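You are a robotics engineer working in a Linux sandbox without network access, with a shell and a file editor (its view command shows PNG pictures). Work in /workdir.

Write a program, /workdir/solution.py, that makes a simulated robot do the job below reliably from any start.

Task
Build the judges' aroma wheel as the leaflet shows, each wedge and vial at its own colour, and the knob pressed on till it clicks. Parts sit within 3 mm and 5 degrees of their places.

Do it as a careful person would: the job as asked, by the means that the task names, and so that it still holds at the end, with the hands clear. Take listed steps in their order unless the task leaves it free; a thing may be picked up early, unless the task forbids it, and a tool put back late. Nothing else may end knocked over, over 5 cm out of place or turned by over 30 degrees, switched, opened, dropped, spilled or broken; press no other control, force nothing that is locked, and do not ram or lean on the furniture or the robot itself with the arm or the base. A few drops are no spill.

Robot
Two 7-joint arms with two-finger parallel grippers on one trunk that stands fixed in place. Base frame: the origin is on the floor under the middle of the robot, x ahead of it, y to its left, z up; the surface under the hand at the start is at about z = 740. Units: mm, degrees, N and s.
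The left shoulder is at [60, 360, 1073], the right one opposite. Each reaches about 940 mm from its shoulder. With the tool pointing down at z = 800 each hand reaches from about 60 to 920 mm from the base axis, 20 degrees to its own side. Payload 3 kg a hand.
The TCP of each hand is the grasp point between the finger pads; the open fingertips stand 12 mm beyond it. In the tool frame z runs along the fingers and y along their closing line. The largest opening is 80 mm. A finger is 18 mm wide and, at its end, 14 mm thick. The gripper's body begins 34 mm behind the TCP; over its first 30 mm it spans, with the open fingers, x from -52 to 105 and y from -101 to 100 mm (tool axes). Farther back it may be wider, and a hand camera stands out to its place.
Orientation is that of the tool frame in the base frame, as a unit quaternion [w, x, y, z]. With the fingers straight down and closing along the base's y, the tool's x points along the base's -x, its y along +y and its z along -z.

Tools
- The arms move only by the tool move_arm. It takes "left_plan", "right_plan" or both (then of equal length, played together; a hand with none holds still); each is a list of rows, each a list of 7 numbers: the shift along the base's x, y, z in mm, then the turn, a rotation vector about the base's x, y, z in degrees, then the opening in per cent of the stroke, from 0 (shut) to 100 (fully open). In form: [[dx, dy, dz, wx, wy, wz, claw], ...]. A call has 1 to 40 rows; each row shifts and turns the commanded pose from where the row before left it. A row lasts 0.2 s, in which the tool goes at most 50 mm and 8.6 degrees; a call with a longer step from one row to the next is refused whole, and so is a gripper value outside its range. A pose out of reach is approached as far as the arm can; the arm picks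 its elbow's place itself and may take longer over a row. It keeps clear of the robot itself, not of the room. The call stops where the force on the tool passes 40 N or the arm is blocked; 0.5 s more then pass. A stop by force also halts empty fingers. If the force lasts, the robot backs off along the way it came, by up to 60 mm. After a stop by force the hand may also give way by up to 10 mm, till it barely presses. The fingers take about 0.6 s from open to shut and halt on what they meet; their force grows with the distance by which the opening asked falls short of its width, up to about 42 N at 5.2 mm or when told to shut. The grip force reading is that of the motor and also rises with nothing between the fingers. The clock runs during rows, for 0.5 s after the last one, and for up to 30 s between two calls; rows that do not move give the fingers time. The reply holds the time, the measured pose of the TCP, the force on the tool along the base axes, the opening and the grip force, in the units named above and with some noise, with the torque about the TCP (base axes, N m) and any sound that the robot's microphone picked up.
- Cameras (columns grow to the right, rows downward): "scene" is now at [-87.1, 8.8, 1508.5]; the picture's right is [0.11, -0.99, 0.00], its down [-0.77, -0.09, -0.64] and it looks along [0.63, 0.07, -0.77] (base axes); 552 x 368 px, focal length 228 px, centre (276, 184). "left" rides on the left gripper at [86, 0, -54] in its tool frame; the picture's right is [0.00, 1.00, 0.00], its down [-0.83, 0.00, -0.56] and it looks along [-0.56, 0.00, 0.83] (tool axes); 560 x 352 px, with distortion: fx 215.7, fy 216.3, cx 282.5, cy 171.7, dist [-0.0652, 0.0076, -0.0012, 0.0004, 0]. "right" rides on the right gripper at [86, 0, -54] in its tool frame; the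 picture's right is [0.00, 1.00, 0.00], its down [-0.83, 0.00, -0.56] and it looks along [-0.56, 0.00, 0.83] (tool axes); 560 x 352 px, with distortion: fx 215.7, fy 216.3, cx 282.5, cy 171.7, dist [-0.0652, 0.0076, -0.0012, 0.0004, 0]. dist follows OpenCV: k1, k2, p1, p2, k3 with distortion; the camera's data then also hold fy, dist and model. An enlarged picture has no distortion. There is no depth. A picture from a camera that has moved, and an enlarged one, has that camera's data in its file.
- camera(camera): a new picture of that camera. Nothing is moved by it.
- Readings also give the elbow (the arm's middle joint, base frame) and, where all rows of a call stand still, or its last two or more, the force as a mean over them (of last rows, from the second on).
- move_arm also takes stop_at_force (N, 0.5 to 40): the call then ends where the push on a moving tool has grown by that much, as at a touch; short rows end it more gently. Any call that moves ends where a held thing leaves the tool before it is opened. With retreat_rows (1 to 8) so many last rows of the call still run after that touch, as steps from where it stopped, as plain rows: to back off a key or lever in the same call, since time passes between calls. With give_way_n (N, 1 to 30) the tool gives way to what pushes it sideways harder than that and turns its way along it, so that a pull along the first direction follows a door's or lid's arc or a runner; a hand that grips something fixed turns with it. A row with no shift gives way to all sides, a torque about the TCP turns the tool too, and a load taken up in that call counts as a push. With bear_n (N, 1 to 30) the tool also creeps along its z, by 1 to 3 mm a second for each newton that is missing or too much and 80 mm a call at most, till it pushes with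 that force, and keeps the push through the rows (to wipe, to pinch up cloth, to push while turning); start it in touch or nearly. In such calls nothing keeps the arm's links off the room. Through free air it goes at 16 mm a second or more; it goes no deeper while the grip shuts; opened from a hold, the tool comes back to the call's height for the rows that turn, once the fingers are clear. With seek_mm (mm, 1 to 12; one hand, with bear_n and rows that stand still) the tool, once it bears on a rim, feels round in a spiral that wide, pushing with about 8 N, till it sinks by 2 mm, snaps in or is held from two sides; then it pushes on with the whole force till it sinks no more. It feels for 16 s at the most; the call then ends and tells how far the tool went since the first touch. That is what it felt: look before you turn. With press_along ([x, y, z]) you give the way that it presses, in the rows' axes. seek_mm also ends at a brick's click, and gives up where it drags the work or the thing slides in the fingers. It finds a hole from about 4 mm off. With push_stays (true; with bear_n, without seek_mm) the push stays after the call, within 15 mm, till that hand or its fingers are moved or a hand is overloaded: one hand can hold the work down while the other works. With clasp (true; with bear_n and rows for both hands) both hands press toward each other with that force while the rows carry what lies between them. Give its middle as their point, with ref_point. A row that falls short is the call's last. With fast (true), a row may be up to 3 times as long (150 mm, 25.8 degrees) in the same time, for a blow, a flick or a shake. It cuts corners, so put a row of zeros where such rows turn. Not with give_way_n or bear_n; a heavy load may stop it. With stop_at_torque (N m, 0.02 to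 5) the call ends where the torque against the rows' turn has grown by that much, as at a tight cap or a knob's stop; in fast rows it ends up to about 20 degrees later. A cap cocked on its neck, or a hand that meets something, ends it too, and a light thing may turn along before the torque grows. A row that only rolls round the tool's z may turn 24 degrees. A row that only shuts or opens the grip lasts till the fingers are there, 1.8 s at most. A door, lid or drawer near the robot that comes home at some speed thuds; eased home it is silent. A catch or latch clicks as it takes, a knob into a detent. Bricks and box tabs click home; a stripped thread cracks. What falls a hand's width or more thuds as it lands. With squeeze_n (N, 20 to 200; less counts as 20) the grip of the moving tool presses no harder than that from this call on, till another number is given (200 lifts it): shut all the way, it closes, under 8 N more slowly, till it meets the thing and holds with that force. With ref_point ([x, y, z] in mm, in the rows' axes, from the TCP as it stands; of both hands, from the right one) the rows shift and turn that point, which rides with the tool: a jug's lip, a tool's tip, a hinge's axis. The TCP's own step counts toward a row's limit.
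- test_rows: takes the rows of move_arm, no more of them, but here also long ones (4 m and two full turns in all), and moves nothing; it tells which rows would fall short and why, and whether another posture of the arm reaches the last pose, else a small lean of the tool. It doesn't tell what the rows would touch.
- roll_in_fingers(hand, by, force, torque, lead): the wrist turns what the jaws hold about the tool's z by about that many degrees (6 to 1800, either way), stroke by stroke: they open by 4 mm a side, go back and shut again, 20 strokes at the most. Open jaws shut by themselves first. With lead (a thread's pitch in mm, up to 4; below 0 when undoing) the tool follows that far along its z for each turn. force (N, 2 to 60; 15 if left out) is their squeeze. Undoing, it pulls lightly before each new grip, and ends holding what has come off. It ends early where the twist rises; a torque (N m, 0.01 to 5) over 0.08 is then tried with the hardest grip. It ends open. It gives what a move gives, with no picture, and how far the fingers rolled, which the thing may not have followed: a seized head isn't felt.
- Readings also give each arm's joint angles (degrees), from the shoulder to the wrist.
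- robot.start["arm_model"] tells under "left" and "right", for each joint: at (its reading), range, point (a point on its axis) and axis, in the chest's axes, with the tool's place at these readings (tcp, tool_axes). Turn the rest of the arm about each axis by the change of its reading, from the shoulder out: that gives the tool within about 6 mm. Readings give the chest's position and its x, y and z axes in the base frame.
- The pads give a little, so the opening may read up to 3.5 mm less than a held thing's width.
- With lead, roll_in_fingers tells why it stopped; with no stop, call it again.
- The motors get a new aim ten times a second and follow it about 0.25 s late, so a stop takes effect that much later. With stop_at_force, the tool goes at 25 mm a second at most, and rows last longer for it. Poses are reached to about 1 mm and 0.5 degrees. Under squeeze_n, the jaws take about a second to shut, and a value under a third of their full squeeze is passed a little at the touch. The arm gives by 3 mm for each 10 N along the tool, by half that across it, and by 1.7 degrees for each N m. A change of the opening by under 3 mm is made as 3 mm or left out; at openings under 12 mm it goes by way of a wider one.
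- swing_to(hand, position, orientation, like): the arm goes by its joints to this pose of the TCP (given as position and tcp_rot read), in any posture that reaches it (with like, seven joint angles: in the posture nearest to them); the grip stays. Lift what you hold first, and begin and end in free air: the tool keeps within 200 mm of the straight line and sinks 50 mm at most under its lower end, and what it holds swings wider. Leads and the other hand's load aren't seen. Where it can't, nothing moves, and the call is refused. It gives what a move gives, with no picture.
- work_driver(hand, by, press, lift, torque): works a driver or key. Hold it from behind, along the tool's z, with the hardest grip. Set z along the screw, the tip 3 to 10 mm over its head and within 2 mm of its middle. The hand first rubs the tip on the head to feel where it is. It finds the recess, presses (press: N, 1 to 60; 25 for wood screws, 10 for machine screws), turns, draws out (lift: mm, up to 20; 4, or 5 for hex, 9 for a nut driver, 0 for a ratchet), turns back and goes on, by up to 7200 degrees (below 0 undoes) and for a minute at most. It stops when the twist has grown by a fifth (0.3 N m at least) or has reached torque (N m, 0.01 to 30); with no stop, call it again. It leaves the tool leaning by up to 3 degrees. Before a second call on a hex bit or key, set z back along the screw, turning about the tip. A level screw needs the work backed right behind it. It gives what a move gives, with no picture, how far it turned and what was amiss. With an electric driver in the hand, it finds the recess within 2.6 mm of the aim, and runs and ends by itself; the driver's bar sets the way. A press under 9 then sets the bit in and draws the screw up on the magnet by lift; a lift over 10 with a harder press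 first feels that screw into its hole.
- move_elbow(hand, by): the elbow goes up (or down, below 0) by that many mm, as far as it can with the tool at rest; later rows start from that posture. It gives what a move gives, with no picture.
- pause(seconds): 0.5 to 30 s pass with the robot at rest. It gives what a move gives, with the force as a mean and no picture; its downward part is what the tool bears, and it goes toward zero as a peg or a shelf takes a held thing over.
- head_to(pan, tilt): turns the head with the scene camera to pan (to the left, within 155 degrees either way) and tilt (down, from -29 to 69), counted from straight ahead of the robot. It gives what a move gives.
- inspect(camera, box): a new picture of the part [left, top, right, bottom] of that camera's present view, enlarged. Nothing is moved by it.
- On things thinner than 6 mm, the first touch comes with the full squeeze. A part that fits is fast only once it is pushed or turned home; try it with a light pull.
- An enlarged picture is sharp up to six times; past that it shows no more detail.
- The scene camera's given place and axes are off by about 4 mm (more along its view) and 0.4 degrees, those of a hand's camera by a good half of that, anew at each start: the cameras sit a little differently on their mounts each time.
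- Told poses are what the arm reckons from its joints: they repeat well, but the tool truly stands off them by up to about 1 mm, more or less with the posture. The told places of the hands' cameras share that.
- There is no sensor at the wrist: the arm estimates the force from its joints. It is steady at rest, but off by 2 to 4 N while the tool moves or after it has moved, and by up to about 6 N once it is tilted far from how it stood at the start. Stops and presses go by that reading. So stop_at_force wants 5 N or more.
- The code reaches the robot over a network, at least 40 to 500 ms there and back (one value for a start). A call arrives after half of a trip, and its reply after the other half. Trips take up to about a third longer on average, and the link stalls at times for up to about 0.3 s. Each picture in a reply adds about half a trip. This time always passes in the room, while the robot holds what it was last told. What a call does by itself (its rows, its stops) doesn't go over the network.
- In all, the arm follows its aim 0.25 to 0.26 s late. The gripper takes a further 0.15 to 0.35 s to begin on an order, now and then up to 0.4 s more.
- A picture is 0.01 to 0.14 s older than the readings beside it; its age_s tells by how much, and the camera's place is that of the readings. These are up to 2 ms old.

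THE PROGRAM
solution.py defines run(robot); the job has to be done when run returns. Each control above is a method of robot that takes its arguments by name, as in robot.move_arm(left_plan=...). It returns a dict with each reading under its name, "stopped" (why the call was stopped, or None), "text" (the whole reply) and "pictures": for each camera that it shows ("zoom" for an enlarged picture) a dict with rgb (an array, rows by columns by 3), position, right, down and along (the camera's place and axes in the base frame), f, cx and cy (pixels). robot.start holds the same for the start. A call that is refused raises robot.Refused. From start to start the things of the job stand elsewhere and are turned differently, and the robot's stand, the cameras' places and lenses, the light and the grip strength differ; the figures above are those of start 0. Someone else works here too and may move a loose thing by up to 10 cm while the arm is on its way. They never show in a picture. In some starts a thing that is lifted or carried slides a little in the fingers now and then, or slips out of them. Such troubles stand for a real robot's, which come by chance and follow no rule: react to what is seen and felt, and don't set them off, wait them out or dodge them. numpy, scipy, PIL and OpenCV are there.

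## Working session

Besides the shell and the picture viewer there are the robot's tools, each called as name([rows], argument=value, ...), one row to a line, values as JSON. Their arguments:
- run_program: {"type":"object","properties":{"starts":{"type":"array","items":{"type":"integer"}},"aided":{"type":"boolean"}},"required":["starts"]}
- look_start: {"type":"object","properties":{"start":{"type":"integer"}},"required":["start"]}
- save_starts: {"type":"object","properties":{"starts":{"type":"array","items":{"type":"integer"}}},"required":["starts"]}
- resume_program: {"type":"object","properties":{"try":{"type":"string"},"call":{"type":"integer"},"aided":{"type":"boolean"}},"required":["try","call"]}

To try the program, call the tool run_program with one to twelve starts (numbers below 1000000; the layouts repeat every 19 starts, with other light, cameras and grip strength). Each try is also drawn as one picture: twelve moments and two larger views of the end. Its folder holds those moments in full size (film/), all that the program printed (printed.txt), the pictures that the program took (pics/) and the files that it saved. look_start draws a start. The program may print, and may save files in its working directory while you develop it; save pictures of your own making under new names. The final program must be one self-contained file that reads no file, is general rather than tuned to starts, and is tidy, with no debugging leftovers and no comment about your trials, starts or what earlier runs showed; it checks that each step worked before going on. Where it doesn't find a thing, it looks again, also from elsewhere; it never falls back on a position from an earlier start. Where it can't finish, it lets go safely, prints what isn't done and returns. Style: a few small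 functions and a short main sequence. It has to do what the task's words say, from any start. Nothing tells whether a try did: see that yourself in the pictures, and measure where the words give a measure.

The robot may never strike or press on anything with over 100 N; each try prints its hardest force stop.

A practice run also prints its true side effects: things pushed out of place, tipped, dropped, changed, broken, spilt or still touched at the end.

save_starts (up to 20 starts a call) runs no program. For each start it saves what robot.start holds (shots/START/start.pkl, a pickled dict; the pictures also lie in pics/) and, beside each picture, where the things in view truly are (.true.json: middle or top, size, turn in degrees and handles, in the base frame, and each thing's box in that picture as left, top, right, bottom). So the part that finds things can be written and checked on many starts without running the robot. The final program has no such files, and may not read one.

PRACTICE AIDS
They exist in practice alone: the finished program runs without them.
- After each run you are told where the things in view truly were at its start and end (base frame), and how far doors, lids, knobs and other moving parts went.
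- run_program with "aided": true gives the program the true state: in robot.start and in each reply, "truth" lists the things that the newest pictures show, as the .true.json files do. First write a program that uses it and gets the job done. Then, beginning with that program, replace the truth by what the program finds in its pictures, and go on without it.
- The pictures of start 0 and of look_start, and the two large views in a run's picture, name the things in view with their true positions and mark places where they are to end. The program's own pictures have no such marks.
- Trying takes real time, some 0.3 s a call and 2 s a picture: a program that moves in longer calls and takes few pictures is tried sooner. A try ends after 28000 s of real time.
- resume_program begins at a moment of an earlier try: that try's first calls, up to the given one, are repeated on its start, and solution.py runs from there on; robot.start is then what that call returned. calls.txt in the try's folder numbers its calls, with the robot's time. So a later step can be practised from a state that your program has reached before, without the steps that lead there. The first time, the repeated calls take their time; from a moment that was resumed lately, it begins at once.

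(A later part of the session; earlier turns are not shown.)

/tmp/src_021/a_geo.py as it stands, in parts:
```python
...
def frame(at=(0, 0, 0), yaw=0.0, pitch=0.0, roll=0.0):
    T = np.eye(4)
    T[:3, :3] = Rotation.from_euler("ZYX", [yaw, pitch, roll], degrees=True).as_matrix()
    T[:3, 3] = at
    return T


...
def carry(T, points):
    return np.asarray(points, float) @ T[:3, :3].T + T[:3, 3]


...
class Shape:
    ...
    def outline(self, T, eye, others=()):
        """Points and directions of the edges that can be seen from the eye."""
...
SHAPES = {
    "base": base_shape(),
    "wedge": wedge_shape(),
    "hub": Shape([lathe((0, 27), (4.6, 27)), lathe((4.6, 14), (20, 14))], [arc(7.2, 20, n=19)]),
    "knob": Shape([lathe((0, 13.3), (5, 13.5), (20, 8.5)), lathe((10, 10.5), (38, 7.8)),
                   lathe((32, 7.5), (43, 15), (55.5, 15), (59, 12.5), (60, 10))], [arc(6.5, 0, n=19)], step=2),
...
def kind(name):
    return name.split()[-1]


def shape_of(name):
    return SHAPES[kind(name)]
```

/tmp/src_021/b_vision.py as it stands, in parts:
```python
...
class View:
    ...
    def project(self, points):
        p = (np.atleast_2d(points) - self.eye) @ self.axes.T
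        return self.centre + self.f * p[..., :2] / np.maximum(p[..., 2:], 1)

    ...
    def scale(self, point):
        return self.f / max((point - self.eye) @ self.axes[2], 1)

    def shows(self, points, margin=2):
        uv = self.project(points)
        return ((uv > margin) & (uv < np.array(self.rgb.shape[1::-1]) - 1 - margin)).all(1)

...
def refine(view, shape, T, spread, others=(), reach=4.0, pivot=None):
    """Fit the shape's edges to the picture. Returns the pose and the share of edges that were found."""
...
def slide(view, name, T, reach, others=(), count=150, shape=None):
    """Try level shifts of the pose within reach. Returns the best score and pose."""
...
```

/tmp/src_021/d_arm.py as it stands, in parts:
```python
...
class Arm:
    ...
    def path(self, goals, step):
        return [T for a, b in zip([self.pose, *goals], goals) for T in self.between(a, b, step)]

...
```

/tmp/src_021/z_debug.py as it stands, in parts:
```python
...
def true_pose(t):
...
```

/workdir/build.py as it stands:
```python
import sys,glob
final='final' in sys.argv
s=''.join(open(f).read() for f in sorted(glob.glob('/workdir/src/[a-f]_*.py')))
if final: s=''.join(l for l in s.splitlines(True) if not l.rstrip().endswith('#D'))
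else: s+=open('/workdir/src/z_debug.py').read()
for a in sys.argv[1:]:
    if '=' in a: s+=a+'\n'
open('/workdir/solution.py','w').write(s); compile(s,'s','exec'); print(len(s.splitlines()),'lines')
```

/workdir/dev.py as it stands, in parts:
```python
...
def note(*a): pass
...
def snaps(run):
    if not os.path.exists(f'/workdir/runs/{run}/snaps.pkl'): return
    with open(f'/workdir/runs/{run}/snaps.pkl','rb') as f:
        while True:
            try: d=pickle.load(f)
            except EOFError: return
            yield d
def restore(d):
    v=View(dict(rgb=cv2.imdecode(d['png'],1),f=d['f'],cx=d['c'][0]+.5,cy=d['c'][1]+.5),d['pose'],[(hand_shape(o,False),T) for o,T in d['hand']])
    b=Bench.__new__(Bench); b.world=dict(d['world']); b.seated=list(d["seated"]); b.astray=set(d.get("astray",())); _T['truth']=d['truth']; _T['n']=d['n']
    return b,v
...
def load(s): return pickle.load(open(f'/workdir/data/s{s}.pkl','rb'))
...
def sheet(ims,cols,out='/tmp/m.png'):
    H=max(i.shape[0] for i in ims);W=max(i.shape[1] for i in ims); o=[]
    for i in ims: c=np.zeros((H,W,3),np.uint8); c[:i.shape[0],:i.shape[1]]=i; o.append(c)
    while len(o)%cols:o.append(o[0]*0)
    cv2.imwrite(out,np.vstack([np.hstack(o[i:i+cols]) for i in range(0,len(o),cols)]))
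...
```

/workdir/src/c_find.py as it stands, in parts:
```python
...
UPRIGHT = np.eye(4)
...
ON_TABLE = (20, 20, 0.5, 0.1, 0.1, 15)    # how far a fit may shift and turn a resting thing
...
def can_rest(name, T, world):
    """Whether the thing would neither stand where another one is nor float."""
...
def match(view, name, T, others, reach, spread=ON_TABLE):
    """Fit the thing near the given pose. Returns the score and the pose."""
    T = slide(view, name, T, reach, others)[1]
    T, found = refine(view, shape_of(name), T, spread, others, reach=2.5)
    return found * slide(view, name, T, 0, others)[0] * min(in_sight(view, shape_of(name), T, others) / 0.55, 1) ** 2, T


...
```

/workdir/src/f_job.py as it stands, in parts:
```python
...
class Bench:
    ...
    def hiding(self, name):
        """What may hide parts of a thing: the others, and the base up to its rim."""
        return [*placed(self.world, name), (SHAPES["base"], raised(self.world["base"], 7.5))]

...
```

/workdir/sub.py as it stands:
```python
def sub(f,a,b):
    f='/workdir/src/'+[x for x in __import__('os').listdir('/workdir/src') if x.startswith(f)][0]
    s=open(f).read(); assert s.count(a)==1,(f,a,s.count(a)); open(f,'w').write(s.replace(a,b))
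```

```bash
cd /workdir && grep -ah "exam.*vial.*tilt1[78]" runs/022_start*/log.txt | cut -c1-130 | sed 's/^\[\([0-9]*\) [0-9]*s [0-9]*r\] */\1 /' | grep "table" | head -60; cat > t36.py <<'E'
from dev import *
import glob,os
ims={0:[],1:[],2:[]}; data=[]
for r in sorted(glob.glob('runs/02[12]_*')):
    last=None
    for d in snaps(os.path.basename(r)):
        if d['tag']=='zoom' and 'vial' in d['args'][0]:
            name=d['args'][0]; b,v=restore(d); t=d['truth'][name]; c=np.array(t['centre'],float)
            if not v.shows(c,30).all() or last and d['n']-last<6: continue
            last=d['n']; u,w=v.project(c)[0]; h=int(42*v.scale(c))
            im=cv2.getRectSubPix(np.ascontiguousarray(v.rgb[...,::-1]).astype(np.uint8),(2*h,2*h),(float(u),float(w))); im=cv2.resize(im,(190,190),interpolation=cv2.INTER_AREA)
            cv2.putText(im,f"{r[5:8]}_{r[-2:]}:{d['n']} {t['tilt']}",(3,12),0,.4,(0,0,255)); ims[int((t['tilt']+45)//90)].append(im); data.append((os.path.basename(r),d))
print({k:len(v) for k,v in ims.items()}); pickle.dump(data,open('/tmp/zooms.pkl','wb'))
sheet(ims[2][:14]+ims[0][::2][:14]+ims[1][:7],7)
E
python t36.py
```

```text
267 exam table red vial 0.30 at [500.2 129.1 740.2] up1.00 h-80 ERR [  1.2  -0.9 -64.8] tilt179
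267 exam table red vial 0.29 at [500.2 129.1 740.1] up1.00 h3 ERR [  1.2  -0.9 -64.9] tilt179
202 exam table brown vial 0.20 at [401.8 -90.  801.7] up-1.00 h-108 ERR [  0.7  -1.  -65.3] tilt179
202 exam table brown vial 0.19 at [401.8 -90.1 801.7] up-1.00 h-109 ERR [  0.7  -1.  -65.3] tilt179
210 exam table brown vial 0.33 at [401.1 -89.8 801.7] up-1.00 h-107 ERR [  0.1  -0.8 -65.3] tilt179
210 exam table brown vial 0.31 at [401.  -89.6 739.7] up1.00 h72 ERR [  0.   -0.7 -65.3] tilt179
234 exam table brown vial 0.39 at [340.5 -29.1 802.1] up-1.00 h-175 ERR [0.5 0.9 0.1] tilt180
234 exam table brown vial 0.27 at [341.3 -28.2 739.8] up1.00 h3 ERR [ 1.3  1.8 -0.2] tilt180
241 exam table brown vial 0.32 at [340.9 -29.4 740.2] up1.00 h8 ERR [0.9 0.6 0.2] tilt180
241 exam table brown vial 0.32 at [340.9 -29.4 740.2] up1.00 h8 ERR [0.9 0.6 0.2] tilt180
274 exam table brown vial 0.19 at [520.5  91.  802. ] up-1.00 h-179 ERR [-0.5  1.   0. ] tilt180
274 exam table brown vial 0.09 at [518.4  89.5 739.9] up1.00 h1 ERR [-2.6 -0.5 -0.1] tilt180
286 exam table brown vial 0.42 at [520.9  90.5 740. ] up1.00 h7 ERR [-0.1  0.5  0. ] tilt180
286 exam table brown vial 0.40 at [520.8  90.5 740.1] up1.00 h-0 ERR [-0.2  0.5  0.1] tilt180
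292 exam table brown vial 0.14 at [521.4  90.  802. ] up-1.00 h-172 ERR [ 0.4  0.1 -0. ] tilt180
292 exam table brown vial 0.08 at [518.   87.4 740. ] up1.00 h5 ERR [-3.  -2.6 -0. ] tilt180
303 exam table brown vial 0.36 at [520.9  90.5 802.1] up-1.00 h176 ERR [-0.1  0.5  0.1] tilt180
303 exam table brown vial 0.19 at [518.4  90.6 740. ] up1.00 h-2 ERR [-2.6  0.6 -0. ] tilt180
308 exam table brown vial 0.37 at [521.   90.5 740.1] up1.00 h-9 ERR [0.  0.5 0.1] tilt180
308 exam table brown vial 0.37 at [521.   90.5 740.1] up1.00 h-9 ERR [0.  0.5 0.1] tilt180
315 exam table brown vial 0.19 at [521.6  90.1 802.1] up-1.00 h175 ERR [0.6 0.1 0.1] tilt180
315 exam table brown vial 0.17 at [521.6  90.1 802.1] up-1.00 h173 ERR [0.7 0.1 0.1] tilt180
328 exam table brown vial 0.39 at [521.2  90.5 740.1] up1.00 h-2 ERR [0.2 0.5 0.1] tilt180
328 exam table brown vial 0.39 at [521.2  90.5 740.1] up1.00 h-2 ERR [0.2 0.5 0.1] tilt180
334 exam table brown vial 0.07 at [516.9  86.2 802.1] up-1.00 h178 ERR [-4.1 -3.8  0.1] tilt180
334 exam table brown vial 0.06 at [516.8  86.3 802.1] up-1.00 h-180 ERR [-4.2 -3.7  0.1] tilt180
350 exam table brown vial 0.18 at [520.9  90.8 802. ] up-1.00 h-179 ERR [-0.1  0.8 -0. ] tilt180
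350 exam table brown vial 0.18 at [520.9  90.8 802. ] up-1.00 h-179 ERR [-0.1  0.8 -0. ] tilt180
355 exam table brown vial 0.36 at [521.2  89.9 802. ] up-1.00 h-178 ERR [ 0.2 -0.1  0. ] tilt180
355 exam table brown vial 0.34 at [521.1  90.1 740. ] up1.00 h9 ERR [0.1 0.1 0. ] tilt180
266 exam table brown vial 0.30 at [397.9  46.8 740.6] up1.00 h-112 ERR [-0.  -1.1  0.6] tilt180
266 exam table brown vial 0.30 at [398.   47.3 740. ] up1.00 h1 ERR [ 0.  -0.7 -0. ] tilt180
288 exam table brown vial 0.11 at [578.   88.5 763.2] up1.00 h-121 ERR [-13.  -22.6   0.2] tilt180
288 exam table brown vial 0.06 at [577.2  90.2 825.2] up-1.00 h61 ERR [-13.8 -20.8   0.2] tilt180
313 exam table brown vial 0.06 at [520.3 109.4 833.2] up-0.95 h167 ERR [-61.   -3.8   9.9] tilt180
313 exam table brown vial 0.06 at [520.3 109.4 833.2] up-0.95 h167 ERR [-61.   -3.8   9.9] tilt180
348 exam table brown vial 0.11 at [649.8 172.6 751.1] up-0.01 h45 ERR [ 80.7  83.5 -43. ] tilt180
348 exam table brown vial 0.08 at [696.3 219.6 750.8] up0.01 h-133 ERR [ 84.   86.1 -43. ] tilt180
383 exam table brown vial 0.10 at [618.3 135.  792.8] up0.53 h-105 ERR [20.5 -1.4 15.3] tilt180
383 exam table brown vial 0.08 at [602.4  81.  825.8] up-0.53 h72 ERR [19.3 -4.9 15.3] tilt180
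397 exam table brown vial 0.12 at [ 544.2 -351.9  745. ] up1.00 h-3 ERR [ -46.8 -463.   -18. ] tilt180
397 exam table brown vial 0.00 at [ 544.7 -348.4  807. ] up-1.00 h178 ERR [ -46.3 -459.4  -18. ] tilt180
275 exam table brown vial 0.29 at [450.3  64.9 739.8] up1.00 h84 ERR [ 1.3 -3.1 -0.2] tilt180
275 exam table brown vial 0.28 at [450.4  64.8 740. ] up1.00 h-1 ERR [ 1.4 -3.2 -0. ] tilt180
292 exam table brown vial 0.10 at [625.9 -11.8 762.2] up1.00 h39 ERR [-15.2 -23.9  -0.8] tilt180
292 exam table brown vial 0.06 at [624.5 -15.5 824.2] up-1.00 h-138 ERR [-16.4 -27.4  -0.8] tilt180
311 exam table brown vial 0.04 at [589.9  36.  740. ] up1.00 h0 ERR [-51.1  24.  -23. ] tilt180
311 exam table brown vial 0.01 at [595.3  34.5 802. ] up-1.00 h180 ERR [-45.7  22.5 -23. ] tilt180
315 exam table brown vial 0.13 at [662.6  14.3 774.9] up0.85 h4 ERR [5.3 1.3 7.3] tilt180
315 exam table brown vial 0.13 at [633.3  12.8 827.6] up-0.85 h179 ERR [8.6 0.4 7.3] tilt180
331 exam table brown vial 0.08 at [751.2  71.8 750.8] up0.01 h-155 ERR [ 82.2  46.5 -43. ] tilt180
331 exam table brown vial 0.00 at [694.1  39.6 751.1] up-0.01 h29 ERR [ 80.1  42.7 -43. ] tilt180
351 exam table brown vial 0.07 at [640.2  12.4 836.3] up-1.00 h178 ERR [-1.4  0.3 11.3] tilt180
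351 exam table brown vial 0.06 at [639.4  12.3 774.3] up1.00 h-3 ERR [-1.   0.3 11.3] tilt180
361 exam table brown vial 0.05 at [566.1  13.  774.9] up0.95 h2 ERR [-84.8   2.3  10.3] tilt180
361 exam table brown vial 0.02 at [549.8  17.7 833.6] up-0.95 h-172 ERR [-81.2   5.4  10.3] tilt180
370 exam table brown vial 0.13 at [658.3  -9.9 775.2] up0.85 h-6 ERR [  1.1 -20.4   7.5] tilt180
370 exam table brown vial 0.09 at [624.7  -7.8 827.9] up-0.85 h177 ERR [  0.  -20.6   7.5] tilt180
390 exam table brown vial 0.10 at [638.  -59.3 775.4] up0.99 h-9 ERR [ -7.7 -73.7  12. ] tilt180
390 exam table brown vial 0.00 at [625.3 -66.5 836.6] up-0.99 h168 ERR [-10.9 -76.2  12. ] tilt180
{0: 35, 1: 12, 2: 39}
```

View /tmp/m.png

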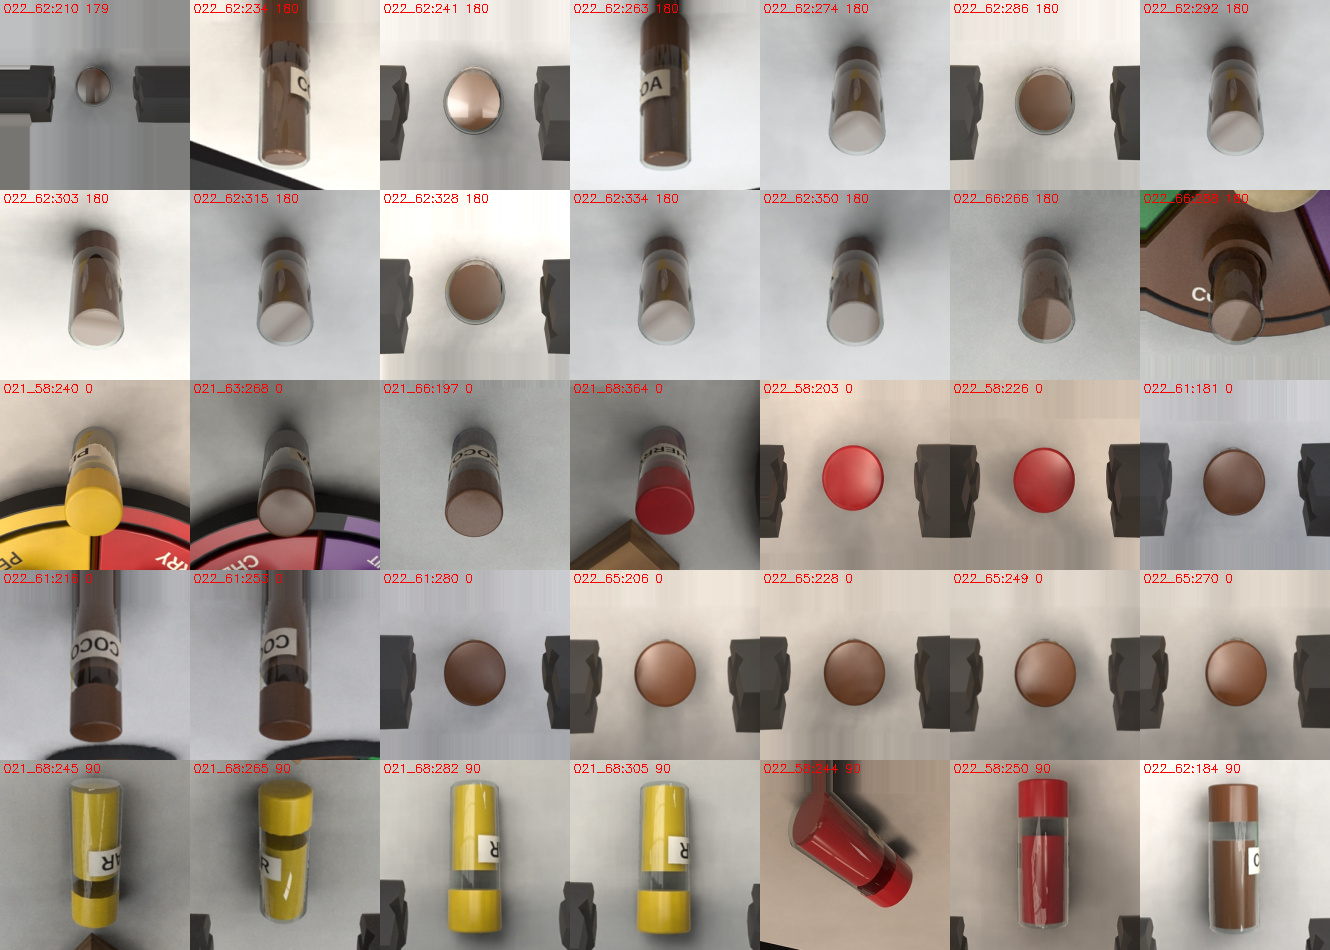

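```bash
cd /workdir && python - <<'E'
from sub import sub
sub('e','if rest[2, 2] < 0.7]','if abs(rest[2, 2]) < 0.7]')
E
cat > t37.py <<'E'
from dev import *
data=pickle.load(open('/tmp/zooms.pkl','rb')); F=frame((0,0,62),pitch=180); S=SHAPES['vial']
rows=[]
for r,d in data:
    name=d['args'][0]; b,v=restore(d); v.white=d['args'][1]; t=d['truth'][name]; c=np.array(t['centre'],float)
    if c[2]>790: c[2]=771 if t['tilt']==179 else c[2]
    if t['tilt']>170 or t['tilt']<5: T=frame(c,0,t['tilt'])@frame((0,0,-31))
    elif name in b.world and abs(b.world[name][2,2])<.3:
        T=b.world[name]; U=true_pose(t)[1]
        if T[:3,2]@U[:3,2]<0: T=T@F
    else: continue
    out=[]
    for f in (np.eye(4),F):
        o=b.hiding(name); T1=slide(v,name,T@f,3,o)[1]; T1,found=refine(v,S,T1,ON_TABLE,o,reach=2.5)
        e=slide(v,'x vial',T1,0,o,shape=S,count=400)[0]; s=slide(v,name,T1,0,o)[0]; n=v.shows(S.outline(T1,v.eye,o+v.blind)[0]).sum()
        out+=[found,e,s,n,found*s]
    ang=np.degrees(np.arccos(abs(T[:3,2]@(v.eye-c))/np.linalg.norm(v.eye-c)))
    rows.append((t['tilt'],ang,r[:3]+r[-3:],d['n'],name[:3],v.scale(c),out))
for t,ang,r,n,name,sc,o in sorted(rows): print(f"{t:3d} a{ang:2.0f} {r}:{n} {name} sc{sc:.1f} found {o[0]:.2f}/{o[5]:.2f} edge {o[1]:.2f}/{o[6]:.2f} slide {o[2]:.2f}/{o[7]:.2f} n {o[3]}/{o[8]} tot {o[4]:.2f}/{o[9]:.2f}")
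E
python t37.py
```

```text
  0 a 4 022t58:203 red sc5.1 found 0.70/0.55 edge 0.44/0.35 slide 0.43/0.35 n 85/90 tot 0.30/0.19
  0 a 4 022t66:186 bro sc6.4 found 0.84/0.79 edge 0.36/0.29 slide 0.36/0.29 n 128/131 tot 0.30/0.23
  0 a 4 022t58:226 red sc6.4 found 0.71/0.51 edge 0.41/0.34 slide 0.40/0.34 n 127/181 tot 0.29/0.17
  0 a 4 022t69:232 bro sc4.6 found 0.74/0.70 edge 0.45/0.48 slide 0.45/0.45 n 150/206 tot 0.33/0.31
  0 a 4 022t61:280 bro sc6.4 found 0.76/0.66 edge 0.46/0.41 slide 0.45/0.42 n 205/211 tot 0.34/0.28
  0 a 4 022t69:240 bro sc6.3 found 0.67/0.66 edge 0.43/0.43 slide 0.40/0.40 n 203/210 tot 0.27/0.27
  0 a 4 022t65:291 bro sc4.5 found 0.67/0.57 edge 0.47/0.43 slide 0.46/0.43 n 212/215 tot 0.31/0.25
  0 a 5 022t65:206 bro sc4.7 found 0.64/0.58 edge 0.45/0.41 slide 0.43/0.42 n 212/216 tot 0.27/0.24
  0 a 5 022t65:228 bro sc6.4 found 0.81/0.68 edge 0.47/0.40 slide 0.46/0.38 n 209/215 tot 0.37/0.26
  0 a 5 022t61:181 bro sc6.4 found 0.71/0.62 edge 0.42/0.39 slide 0.41/0.40 n 209/215 tot 0.29/0.25
  0 a 5 022t65:313 bro sc6.4 found 0.72/0.64 edge 0.43/0.37 slide 0.42/0.36 n 212/216 tot 0.31/0.23
  0 a 5 022t65:249 bro sc4.6 found 0.60/0.62 edge 0.43/0.42 slide 0.41/0.40 n 215/220 tot 0.25/0.25
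  0 a 5 022t65:270 bro sc4.8 found 0.65/0.52 edge 0.38/0.36 slide 0.38/0.37 n 214/220 tot 0.25/0.19
  0 a26 021t63:268 bro sc4.3 found 0.84/0.62 edge 0.41/0.35 slide 0.21/0.04 n 233/244 tot 0.18/0.03
  0 a27 021t68:322 yel sc4.3 found 0.89/0.64 edge 0.50/0.42 slide 0.50/0.22 n 233/247 tot 0.44/0.14
  0 a27 021t68:364 red sc4.2 found 0.88/0.64 edge 0.44/0.33 slide 0.45/0.14 n 228/244 tot 0.40/0.09
  0 a27 021t58:240 yel sc4.2 found 0.94/0.69 edge 0.50/0.36 slide 0.47/0.19 n 228/246 tot 0.44/0.13
  0 a28 021t58:276 red sc4.2 found 0.95/0.65 edge 0.51/0.41 slide 0.50/0.16 n 228/247 tot 0.48/0.10
  0 a28 021t66:197 bro sc4.2 found 0.93/0.70 edge 0.48/0.37 slide 0.47/0.04 n 233/247 tot 0.44/0.02
  0 a29 021t65:182 bro sc4.1 found 0.86/0.61 edge 0.43/0.34 slide 0.41/0.11 n 229/246 tot 0.35/0.07
  0 a54 022t61:216 bro sc3.2 found 0.80/0.73 edge 0.48/0.41 slide 0.44/0.27 n 200/228 tot 0.35/0.20
  0 a54 022t61:198 bro sc3.1 found 0.90/0.54 edge 0.51/0.35 slide 0.49/0.05 n 202/230 tot 0.44/0.02
  0 a54 022t61:253 bro sc3.1 found 0.88/0.58 edge 0.53/0.35 slide 0.51/0.22 n 201/229 tot 0.45/0.13
  0 a54 022t58:220 red sc3.0 found 0.91/0.68 edge 0.56/0.39 slide 0.56/0.36 n 205/231 tot 0.51/0.25
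  0 a54 022t61:235 bro sc3.1 found 0.90/0.53 edge 0.54/0.37 slide 0.53/0.06 n 199/231 tot 0.48/0.03
  0 a54 022t65:307 bro sc3.1 found 0.80/0.66 edge 0.52/0.49 slide 0.48/0.32 n 195/229 tot 0.38/0.21
  0 a54 022t65:200 bro sc3.0 found 0.89/0.66 edge 0.56/0.43 slide 0.49/0.29 n 205/228 tot 0.43/0.19
  0 a55 022t58:195 red sc3.0 found 0.83/0.59 edge 0.57/0.42 slide 0.51/0.30 n 208/231 tot 0.42/0.18
  0 a55 022t65:243 bro sc3.0 found 0.81/0.65 edge 0.55/0.46 slide 0.52/0.27 n 210/234 tot 0.42/0.18
  0 a55 022t69:226 bro sc2.9 found 0.91/0.67 edge 0.51/0.44 slide 0.48/0.23 n 210/232 tot 0.44/0.16
  0 a55 022t65:264 bro sc3.0 found 0.87/0.60 edge 0.54/0.44 slide 0.48/0.27 n 203/232 tot 0.42/0.17
  0 a55 022t61:174 bro sc2.9 found 0.91/0.55 edge 0.54/0.44 slide 0.54/0.32 n 216/236 tot 0.49/0.18
  0 a55 022t65:285 bro sc2.9 found 0.85/0.65 edge 0.55/0.44 slide 0.49/0.24 n 210/234 tot 0.42/0.15
  0 a56 022t65:222 bro sc3.1 found 0.77/0.70 edge 0.55/0.47 slide 0.45/0.29 n 201/229 tot 0.35/0.20
  0 a57 022t61:274 bro sc2.8 found 0.91/0.67 edge 0.60/0.44 slide 0.60/0.12 n 225/242 tot 0.55/0.08
 90 a54 022t66:231 bro sc3.3 found 0.86/0.82 edge 0.50/0.40 slide 0.38/0.31 n 250/236 tot 0.32/0.26
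 90 a59 021t68:265 yel sc3.2 found 0.91/0.70 edge 0.51/0.37 slide 0.50/0.36 n 238/250 tot 0.46/0.25
 90 a68 021t68:245 yel sc3.1 found 0.74/0.65 edge 0.43/0.32 slide 0.39/0.32 n 250/236 tot 0.29/0.21
 90 a70 022t66:225 bro sc3.1 found 0.59/0.70 edge 0.28/0.32 slide 0.24/0.25 n 250/236 tot 0.14/0.18
 90 a86 022t66:248 bro sc3.1 found 0.61/0.83 edge 0.28/0.40 slide 0.24/0.37 n 230/218 tot 0.14/0.31
 90 a87 022t62:184 bro sc3.0 found 0.69/0.60 edge 0.46/0.36 slide 0.48/0.33 n 230/220 tot 0.33/0.20
 90 a87 021t68:305 yel sc3.0 found 0.78/0.68 edge 0.53/0.32 slide 0.53/0.37 n 230/222 tot 0.41/0.25
 90 a87 021t68:282 yel sc3.0 found 0.80/0.66 edge 0.53/0.31 slide 0.54/0.34 n 230/224 tot 0.43/0.22
 90 a88 022t58:250 red sc3.1 found 0.90/0.65 edge 0.55/0.36 slide 0.56/0.32 n 226/226 tot 0.51/0.21
179 a 4 022t62:210 bro sc6.2 found 0.92/0.93 edge 0.48/0.45 slide 0.37/0.33 n 215/206 tot 0.34/0.31
180 a 5 022t62:328 bro sc6.3 found 0.92/0.94 edge 0.47/0.46 slide 0.41/0.46 n 219/214 tot 0.38/0.43
180 a 5 022t62:241 bro sc6.4 found 0.90/0.96 edge 0.40/0.43 slide 0.29/0.30 n 221/216 tot 0.26/0.29
180 a 5 022t62:286 bro sc6.4 found 0.97/0.93 edge 0.46/0.46 slide 0.38/0.44 n 221/218 tot 0.37/0.41
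180 a16 022t69:370 bro sc5.1 found 0.85/0.89 edge 0.37/0.40 slide 0.13/0.19 n 165/157 tot 0.11/0.17
180 a17 022t66:406 bro sc2.8 found 0.64/0.65 edge 0.37/0.37 slide 0.11/0.16 n 167/161 tot 0.07/0.10
180 a20 022t69:337 bro sc3.9 found 0.74/0.85 edge 0.32/0.39 slide 0.14/0.21 n 141/143 tot 0.11/0.17
180 a24 022t66:337 bro sc3.9 found 0.66/0.77 edge 0.27/0.29 slide 0.10/0.13 n 167/161 tot 0.07/0.10
180 a27 022t66:266 bro sc4.3 found 0.92/0.85 edge 0.48/0.39 slide 0.29/0.38 n 244/228 tot 0.27/0.32
180 a28 022t66:288 bro sc4.3 found 0.89/0.70 edge 0.39/0.22 slide 0.18/0.11 n 167/160 tot 0.16/0.08
180 a28 022t62:350 bro sc4.2 found 0.88/0.72 edge 0.50/0.40 slide 0.19/0.13 n 245/228 tot 0.17/0.10
180 a28 022t62:334 bro sc4.2 found 0.88/0.72 edge 0.47/0.36 slide 0.16/0.09 n 244/228 tot 0.14/0.06
180 a28 022t62:315 bro sc4.2 found 0.86/0.78 edge 0.46/0.39 slide 0.20/0.12 n 247/233 tot 0.17/0.09
180 a28 022t69:275 bro sc4.2 found 0.88/0.78 edge 0.52/0.41 slide 0.13/0.37 n 244/228 tot 0.11/0.29
180 a29 022t62:274 bro sc4.1 found 0.90/0.64 edge 0.49/0.38 slide 0.21/0.10 n 244/232 tot 0.19/0.07
180 a29 022t62:292 bro sc4.2 found 0.87/0.65 edge 0.48/0.32 slide 0.19/0.08 n 247/229 tot 0.17/0.05
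180 a29 022t69:292 bro sc4.2 found 0.83/0.83 edge 0.44/0.33 slide 0.15/0.07 n 166/156 tot 0.12/0.06
180 a32 022t66:383 bro sc4.4 found 0.80/0.78 edge 0.39/0.30 slide 0.23/0.02 n 167/161 tot 0.19/0.02
180 a34 022t66:321 bro sc6.1 found 0.87/0.85 edge 0.39/0.30 slide 0.18/0.04 n 167/161 tot 0.16/0.04
180 a35 022t62:303 bro sc3.8 found 0.88/0.69 edge 0.52/0.45 slide 0.38/0.26 n 247/233 tot 0.33/0.18
180 a38 022t66:307 bro sc5.2 found 0.78/0.81 edge 0.32/0.26 slide 0.17/0.10 n 121/137 tot 0.13/0.08
180 a38 022t69:354 bro sc3.3 found 0.81/0.77 edge 0.35/0.30 slide 0.20/0.15 n 116/134 tot 0.16/0.11
180 a38 022t69:304 bro sc5.1 found 0.90/0.87 edge 0.35/0.27 slide 0.17/0.15 n 136/141 tot 0.16/0.13
180 a38 022t69:403 bro sc4.1 found 0.76/0.77 edge 0.40/0.34 slide 0.29/0.17 n 167/161 tot 0.22/0.13
180 a40 022t69:318 bro sc3.6 found 0.85/0.80 edge 0.45/0.34 slide 0.33/0.21 n 168/159 tot 0.28/0.17
180 a41 022t69:384 bro sc4.0 found 0.84/0.73 edge 0.50/0.34 slide 0.26/0.18 n 168/159 tot 0.22/0.13
180 a44 022t69:390 bro sc3.7 found 0.66/0.66 edge 0.29/0.23 slide 0.16/0.10 n 89/90 tot 0.11/0.07
180 a47 022t66:355 bro sc2.8 found 0.69/0.71 edge 0.38/0.29 slide 0.30/0.20 n 167/161 tot 0.21/0.14
180 a49 022t66:329 bro sc4.4 found 0.90/0.85 edge 0.43/0.32 slide 0.27/0.24 n 168/164 tot 0.25/0.20
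180 a49 022t69:312 bro sc3.3 found 0.89/0.80 edge 0.52/0.35 slide 0.44/0.24 n 166/162 tot 0.40/0.19
180 a49 022t66:366 bro sc3.2 found 0.75/0.79 edge 0.37/0.30 slide 0.26/0.21 n 137/140 tot 0.20/0.17
180 a50 022t69:362 bro sc3.5 found 0.89/0.76 edge 0.29/0.28 slide 0.23/0.20 n 63/99 tot 0.21/0.15
180 a50 022t66:376 bro sc3.8 found 0.70/0.78 edge 0.47/0.37 slide 0.27/0.22 n 167/161 tot 0.19/0.17
180 a51 022t66:313 bro sc3.8 found 0.82/0.77 edge 0.28/0.25 slide 0.20/0.09 n 58/91 tot 0.17/0.07
180 a56 022t62:234 bro sc3.0 found 0.84/0.71 edge 0.54/0.45 slide 0.46/0.34 n 233/204 tot 0.39/0.24
180 a57 022t69:347 bro sc2.8 found 0.72/0.75 edge 0.42/0.35 slide 0.40/0.25 n 143/145 tot 0.29/0.19
180 a57 022t62:263 bro sc2.8 found 0.81/0.57 edge 0.57/0.48 slide 0.49/0.40 n 239/217 tot 0.40/0.23
180 a57 022t69:331 bro sc2.7 found 0.86/0.77 edge 0.57/0.44 slide 0.43/0.32 n 167/160 tot 0.37/0.24
180 a59 022t66:348 bro sc2.8 found 0.76/0.75 edge 0.56/0.42 slide 0.27/0.31 n 168/162 tot 0.20/0.23
```

```bash
cd /workdir && python - <<'E'
from sub import sub
sub('f','''        shape, close_ups, fits = shape_of(name), [], [(0.0, None)]
        flips = [UPRIGHT, frame((0, 0, shape.length), pitch=180)] if kind(name) in ("vial", "knob") else [UPRIGHT]
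        for T in poses:
            points = carry(T, shape.points)
''','''        close_ups, fits = [], [(0.0, None, None)]
        for T in poses:
            points = carry(T, shape_of(name).points)
''')
sub('f','''            for flip in flips:
                score, fit = match(close_up, name, T @ flip, self.hiding(name), 3, spread)
                fits.append((score * can_rest(name, fit, self.world), fit))
''','''            for way in both_ways(name, T):
                score, fit = match(close_up, name, way, self.hiding(name), 3, spread)
                fits.append((score * can_rest(name, fit, self.world), fit, close_up))
''')
sub('f','''        return max(fits, key=lambda f: f[0])

    def update''','''        score, T, close_up = max(fits, key=lambda f: f[0])
        if score > 0 and kind(name) == "vial":
            T = cap_end(close_up, T, self.hiding(name), self.world.get(name, UPRIGHT))
        return score, T

    def update''')
sub('c','''def guesses(''','''def both_ways(name, T):
    """The pose and, for a long thing, the same end over end."""
    return [T, T @ frame((0, 0, shape_of(name).length), pitch=180)] if kind(name) in ("vial", "knob") else [T]


def cap_end(view, T, others, known):
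    """Turn a vial's pose the right way round. Only its edges tell, and not when it is seen from an end."""
    sight = T[:3, 3] - view.eye
    if abs(T[:3, 2] @ sight) > 0.96 * np.linalg.norm(sight):
        return max(both_ways("vial", T), key=lambda way: way[:3, 2] @ known[:3, 2])
    note("   ends", *[match(view, "vial", way, others, 3)[0] for way in both_ways("vial", T)])  #D
    return max(both_ways("vial", T), key=lambda way: match(view, "vial", way, others, 3)[0])


def guesses(''')
E
cat > t38.py <<'E'
from dev import *
import dev; dev.note=lambda *a:None
data=pickle.load(open('/tmp/zooms.pkl','rb')); bad=0;n=0
for r,d in data:
    name=d['args'][0]; b,v=restore(d); v.white=d['args'][1]; t=d['truth'][name]; c=np.array(t['centre'],float)
    if c[2]>790 and t['tilt']!=179: continue
    c[2]=771
    if not(t['tilt']>170 or t['tilt']<5): continue
    T=frame(c,0,t['tilt'])@frame((0,0,-31))
    for U in both_ways(name,T):
        U=match(v,name,U,b.hiding(name),3)[1]; R=cap_end(v,U,b.hiding(name),T); n+=1
        if R[2,2]*T[2,2]<0: print('BAD',r,d['n'],t['tilt'])
print(n)
E
python t38.py; python build.py LIMIT=150 SAB=0 FLIP=.5
```

```text
98
1131 lines
```

```bash
cd /workdir && python build.py LIMIT=150 SAB=0 FLIP=.35
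```

```text
1131 lines
```

run_program(starts=[58,61,63,66,68,70], aided=true)

```text
start 58: the program ran to its end; ended at 375 s after 204 calls; force stops 0; side effects: none; picture: runs/023_start58/film.png
truly, at the start (base frame, mm): purple wedge middle [838.0, 326.0, 754.0], turned 124.0 degrees; purple aroma vial middle [570.0, -407.0, 771.0], turned 129.0 degrees; red wedge middle [795.0, -313.0, 754.0], turned 69.0 degrees; red aroma vial middle [458.0, -131.0, 771.0], turned -20.0 degrees; yellow wedge middle [512.0, 68.0, 754.0], turned 19.0 degrees; yellow aroma vial middle [723.0, -504.0, 771.0], turned 141.0 degrees; green wedge middle [518.0, 303.0, 754.0], turned 4.0 degrees; green aroma vial middle [611.0, -339.0, 771.0], turned 126.0 degrees; brown wedge middle [738.0, 174.0, 754.0], turned 178.0 degrees; brown aroma vial middle [572.0, -229.0, 771.0], turned -144.0 degrees; brass hub middle [438.0, -290.0, 750.0], turned -165.0 degrees; centre knob middle [812.0, -467.0, 754.0], turned -74.0 degrees; aroma wheel base middle [710.0, -50.0, 769.0], turned -90.0 degrees; vial rack middle [645.0, -340.0, 751.0], turned -90.0 degrees
truly, at the end (base frame, mm): purple wedge middle [654.0, -50.0, 768.0], turned -90.0 degrees; purple aroma vial middle [647.0, -50.0, 794.0], turned -107.0 degrees; red wedge middle [693.0, -104.0, 768.0], turned -18.0 degrees; red aroma vial middle [691.0, -110.0, 794.0], turned 12.0 degrees; yellow wedge middle [756.0, -83.0, 768.0], turned 54.0 degrees; yellow aroma vial middle [762.0, -87.0, 794.0], turned 89.0 degrees; green wedge middle [756.0, -17.0, 768.0], turned 125.0 degrees; green aroma vial middle [762.0, -13.0, 794.0], turned 84.0 degrees; brown wedge middle [693.0, 3.0, 768.0],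 turned -162.0 degrees; brown aroma vial middle [691.0, 10.0, 794.0], turned -96.0 degrees; brass hub middle [710.0, -51.0, 773.0], turned -126.0 degrees; centre knob middle [710.0, -50.0, 813.0], turned -114.0 degrees
The aroma wheel is built.

start 61: the program ran to its end; ended at 585 s after 306 calls; force stops 0; side effects: none; picture: runs/023_start61/film.png
truly, at the start (base frame, mm): purple wedge middle [843.0, 217.0, 754.0], turned -74.0 degrees; purple aroma vial middle [481.0, -509.0, 771.0], turned 155.0 degrees; red wedge middle [698.0, -428.0, 754.0], turned 124.0 degrees; red aroma vial middle [387.0, -322.0, 771.0], turned -176.0 degrees; yellow wedge middle [542.0, 71.0, 754.0], turned -172.0 degrees; yellow aroma vial middle [555.0, -657.0, 771.0], turned 131.0 degrees; green wedge middle [678.0, 220.0, 754.0], turned 153.0 degrees; green aroma vial middle [478.0, -423.0, 771.0], turned -149.0 degrees; brown wedge middle [708.0, 66.0, 754.0], turned 21.0 degrees; brown aroma vial middle [471.0, -320.0, 771.0], turned 156.0 degrees; brass hub middle [368.0, -184.0, 750.0], turned -118.0 degrees; centre knob middle [698.0, -637.0, 754.0], turned -146.0 degrees; vial rack middle [545.0, -440.0, 751.0], turned -90.0 degrees; aroma wheel base middle [610.0, -150.0, 769.0], turned -90.0 degrees; leaflet middle [892.0, -230.0, 873.0], turned -91.0 degrees
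truly, at the end (base frame, mm): purple wedge middle [554.0, -150.0, 768.0], turned -90.0 degrees; purple aroma vial middle [546.0, -150.0, 794.0], turned -55.0 degrees; red wedge middle [593.0, -203.0, 768.0], turned -18.0 degrees; red aroma vial middle [591.0, -209.0, 794.0], turned -148.0 degrees; yellow wedge middle [657.0, -183.0, 768.0], turned 54.0 degrees; yellow aroma vial middle [663.0, -187.0, 794.0], turned 69.0 degrees; green wedge middle [657.0, -117.0, 768.0], turned 126.0 degrees; green aroma vial middle [663.0, -112.0, 794.0], turned -124.0 degrees; brown wedge middle [593.0, -97.0, 768.0], turned -162.0 degrees; brown aroma vial middle [591.0, -90.0, 794.0], turned 92.0 degrees; brass hub middle [610.0, -149.0, 773.0], turned -59.0 degrees; centre knob middle [610.0, -150.0, 813.0], turned -96.0 degrees; vial rack middle [545.0, -440.0, 751.0], turned -90.0 degrees
The aroma wheel is built.

start 63: the program ran to its end; ended at 699 s after 381 calls; force stops 0; side effects: none; picture: runs/023_start63/film.png
truly, at the start (base frame, mm): purple wedge middle [840.0, 359.0, 754.0], turned 163.0 degrees; purple aroma vial middle [780.0, -480.0, 771.0], turned -8.0 degrees; red wedge middle [852.0, -343.0, 754.0], turned 83.0 degrees; red aroma vial middle [750.0, -317.0, 771.0], turned -57.0 degrees; yellow wedge middle [672.0, 171.0, 754.0], turned -179.0 degrees; yellow aroma vial middle [769.0, -436.0, 771.0], turned 167.0 degrees; green wedge middle [647.0, 306.0, 754.0], turned -64.0 degrees; green aroma vial middle [744.0, -366.0, 771.0], turned 46.0 degrees; brown wedge middle [858.0, 138.0, 754.0], turned -33.0 degrees; brown aroma vial middle [583.0, -355.0, 771.0], turned -155.0 degrees; brass hub middle [865.0, -468.0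, 750.0], turned 54.0 degrees; centre knob middle [794.0, -569.0, 754.0], turned -128.0 degrees; aroma wheel base middle [760.0, -100.0, 769.0], turned -90.0 degrees; vial rack middle [695.0, -390.0, 751.0], turned -90.0 degrees
truly, at the end (base frame, mm): purple wedge middle [704.0, -100.0, 768.0], turned -90.0 degrees; purple aroma vial middle [696.0, -100.0, 794.0], turned 38.0 degrees; red wedge middle [743.0, -153.0, 768.0], turned -18.0 degrees; red aroma vial middle [741.0, -160.0, 794.0], turned 4.0 degrees; yellow wedge middle [806.0, -133.0, 768.0], turned 54.0 degrees; yellow aroma vial middle [813.0, -137.0, 794.0], turned 109.0 degrees; green wedge middle [806.0, -67.0, 768.0], turned 126.0 degrees; green aroma vial middle [812.0, -63.0, 794.0], turned 14.0 degrees; brown wedge middle [743.0, -47.0, 768.0], turned -162.0 degrees; brown aroma vial middle [741.0, -40.0, 794.0], turned -145.0 degrees; brass hub middle [760.0, -100.0, 773.0], turned 23.0 degrees; centre knob middle [760.0, -100.0, 813.0], turned -100.0 degrees
The aroma wheel is built.

start 66: the program ran to its end; ended at 777 s after 385 calls; force stops 0; side effects: none; picture: runs/023_start66/film.png
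truly, at the start (base frame, mm): purple wedge middle [646.0, 470.0, 754.0], turned 33.0 degrees; purple aroma vial middle [639.0, -308.0, 771.0], turned 21.0 degrees; red wedge middle [714.0, -199.0, 754.0], turned -92.0 degrees; red aroma vial middle [507.0, -112.0, 771.0], turned -152.0 degrees; yellow wedge middle [428.0, 231.0, 754.0], turned 9.0 degrees; yellow aroma vial middle [585.0, -276.0, 771.0], turned 52.0 degrees; green wedge middle [416.0, 417.0, 754.0], turned -8.0 degrees; green aroma vial middle [590.0, -172.0, 771.0], turned 153.0 degrees; brown wedge middle [668.0, 297.0, 754.0], turned -120.0 degrees; brown aroma vial middle [379.0, -96.0, 771.0], turned -49.0 degrees; brass hub middle [446.0, -319.0, 750.0], turned 175.0 degrees; centre knob middle [810.0, -310.0, 754.0], turned 151.0 degrees; vial rack middle [545.0, -240.0, 751.0], turned -90.0 degrees; aroma wheel base middle [610.0, 50.0, 769.0], turned -90.0 degrees; leaflet middle [936.0, 18.0, 873.0], turned -81.0 degrees
truly, at the end (base frame, mm): purple wedge middle [553.0, 51.0, 768.0], turned -90.0 degrees; purple aroma vial middle [546.0, 51.0, 794.0], turned 169.0 degrees; red wedge middle [593.0, -3.0, 768.0], turned -18.0 degrees; red aroma vial middle [590.0, -10.0, 794.0], turned 163.0 degrees; yellow wedge middle [656.0, 16.0, 768.0], turned 54.0 degrees; yellow aroma vial middle [662.0, 12.0, 794.0], turned -43.0 degrees; green wedge middle [657.0, 83.0, 768.0], turned 126.0 degrees; green aroma vial middle [663.0, 87.0, 794.0], turned 109.0 degrees; brown wedge middle [593.0, 104.0, 768.0], turned -162.0 degrees; brown aroma vial middle [591.0, 111.0, 794.0], turned 21.0 degrees; brass hub middle [610.0, 51.0, 773.0], turned -126.0 degrees; centre knob middle [610.0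, 50.0, 813.0], turned -135.0 degrees
The aroma wheel is built.

start 68: the program ran to its end; ended at 632 s after 330 calls; force stops 0; side effects: none; picture: runs/023_start68/film.png
truly, at the start (base frame, mm): purple wedge middle [817.0, 388.0, 754.0], turned -10.0 degrees; purple aroma vial middle [774.0, -349.0, 771.0], turned 36.0 degrees; red wedge middle [776.0, -249.0, 754.0], turned -92.0 degrees; red aroma vial middle [479.0, -215.0, 771.0], turned -115.0 degrees; yellow wedge middle [582.0, 193.0, 754.0], turned 1.0 degrees; yellow aroma vial middle [675.0, -543.0, 771.0], turned -44.0 degrees; green wedge middle [545.0, 350.0, 754.0], turned 33.0 degrees; green aroma vial middle [426.0, -241.0, 771.0], turned 135.0 degrees; brown wedge middle [727.0, 251.0, 754.0], turned -86.0 degrees; brown aroma vial middle [527.0, -218.0, 771.0], turned 41.0 degrees; brass hub middle [806.0, -518.0, 750.0], turned 70.0 degrees; centre knob middle [800.0, -438.0, 754.0], turned -161.0 degrees; aroma wheel base middle [660.0, -50.0, 769.0], turned -90.0 degrees; vial rack middle [595.0, -340.0, 751.0], turned -90.0 degrees
truly, at the end (base frame, mm): purple wedge middle [604.0, -50.0, 768.0], turned -90.0 degrees; purple aroma vial middle [597.0, -51.0, 794.0], turned 9.0 degrees; red wedge middle [643.0, -104.0, 768.0], turned -18.0 degrees; red aroma vial middle [641.0, -111.0, 794.0], turned -154.0 degrees; yellow wedge middle [706.0, -83.0, 768.0], turned 54.0 degrees; yellow aroma vial middle [712.0, -87.0, 794.0], turned -118.0 degrees; green wedge middle [706.0, -17.0, 768.0], turned 126.0 degrees; green aroma vial middle [712.0, -12.0, 794.0], turned 119.0 degrees; brown wedge middle [643.0, 3.0, 768.0], turned -162.0 degrees;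 brown aroma vial middle [641.0, 11.0, 794.0], turned 98.0 degrees; brass hub middle [661.0, -50.0, 773.0], turned 171.0 degrees; centre knob middle [660.0, -50.0, 813.0], turned 90.0 degrees
The aroma wheel is built.

start 70: the program ran to its end; ended at 407 s after 221 calls; force stops 0; side effects: none; picture: runs/023_start70/film.png
truly, at the start (base frame, mm): purple wedge middle [788.0, 430.0, 754.0], turned -51.0 degrees; purple aroma vial middle [467.0, -298.0, 771.0], turned -96.0 degrees; red wedge middle [808.0, -178.0, 754.0], turned 178.0 degrees; red aroma vial middle [656.0, -110.0, 771.0], turned -82.0 degrees; yellow wedge middle [605.0, 285.0, 754.0], turned -115.0 degrees; yellow aroma vial middle [736.0, -281.0, 771.0], turned 17.0 degrees; green wedge middle [507.0, 495.0, 754.0], turned 56.0 degrees; green aroma vial middle [661.0, -247.0, 771.0], turned -135.0 degrees; brown wedge middle [790.0, 283.0, 754.0], turned 172.0 degrees; brown aroma vial middle [656.0, -189.0, 771.0], turned 33.0 degrees; brass hub middle [789.0, -400.0, 750.0], turned 147.0 degrees; centre knob middle [617.0, -430.0, 754.0], turned 84.0 degrees; vial rack middle [595.0, -240.0, 751.0], turned -90.0 degrees; aroma wheel base middle [660.0, 50.0, 769.0], turned -90.0 degrees
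truly, at the end (base frame, mm): purple wedge middle [604.0, 50.0, 768.0], turned -90.0 degrees; purple aroma vial middle [597.0, 51.0, 794.0], turned -6.0 degrees; red wedge middle [642.0, -4.0, 768.0], turned -19.0 degrees; red aroma vial middle [640.0, -11.0, 794.0], turned -20.0 degrees; yellow wedge middle [705.0, 16.0, 768.0], turned 54.0 degrees; yellow aroma vial middle [710.0, 12.0, 794.0], turned -42.0 degrees; green wedge middle [706.0, 83.0, 768.0], turned 126.0 degrees; green aroma vial middle [712.0, 87.0, 794.0], turned -127.0 degrees; brown wedge middle [643.0, 103.0, 768.0], turned -162.0 degrees; brown aroma vial middle [641.0, 110.0, 794.0], turned 41.0 degrees; brass hub middle [660.0, 51.0, 773.0], turned -122.0 degrees; centre knob middle [660.0, 50.0, 813.0], turned -103.0 degrees
The aroma wheel is built.
```

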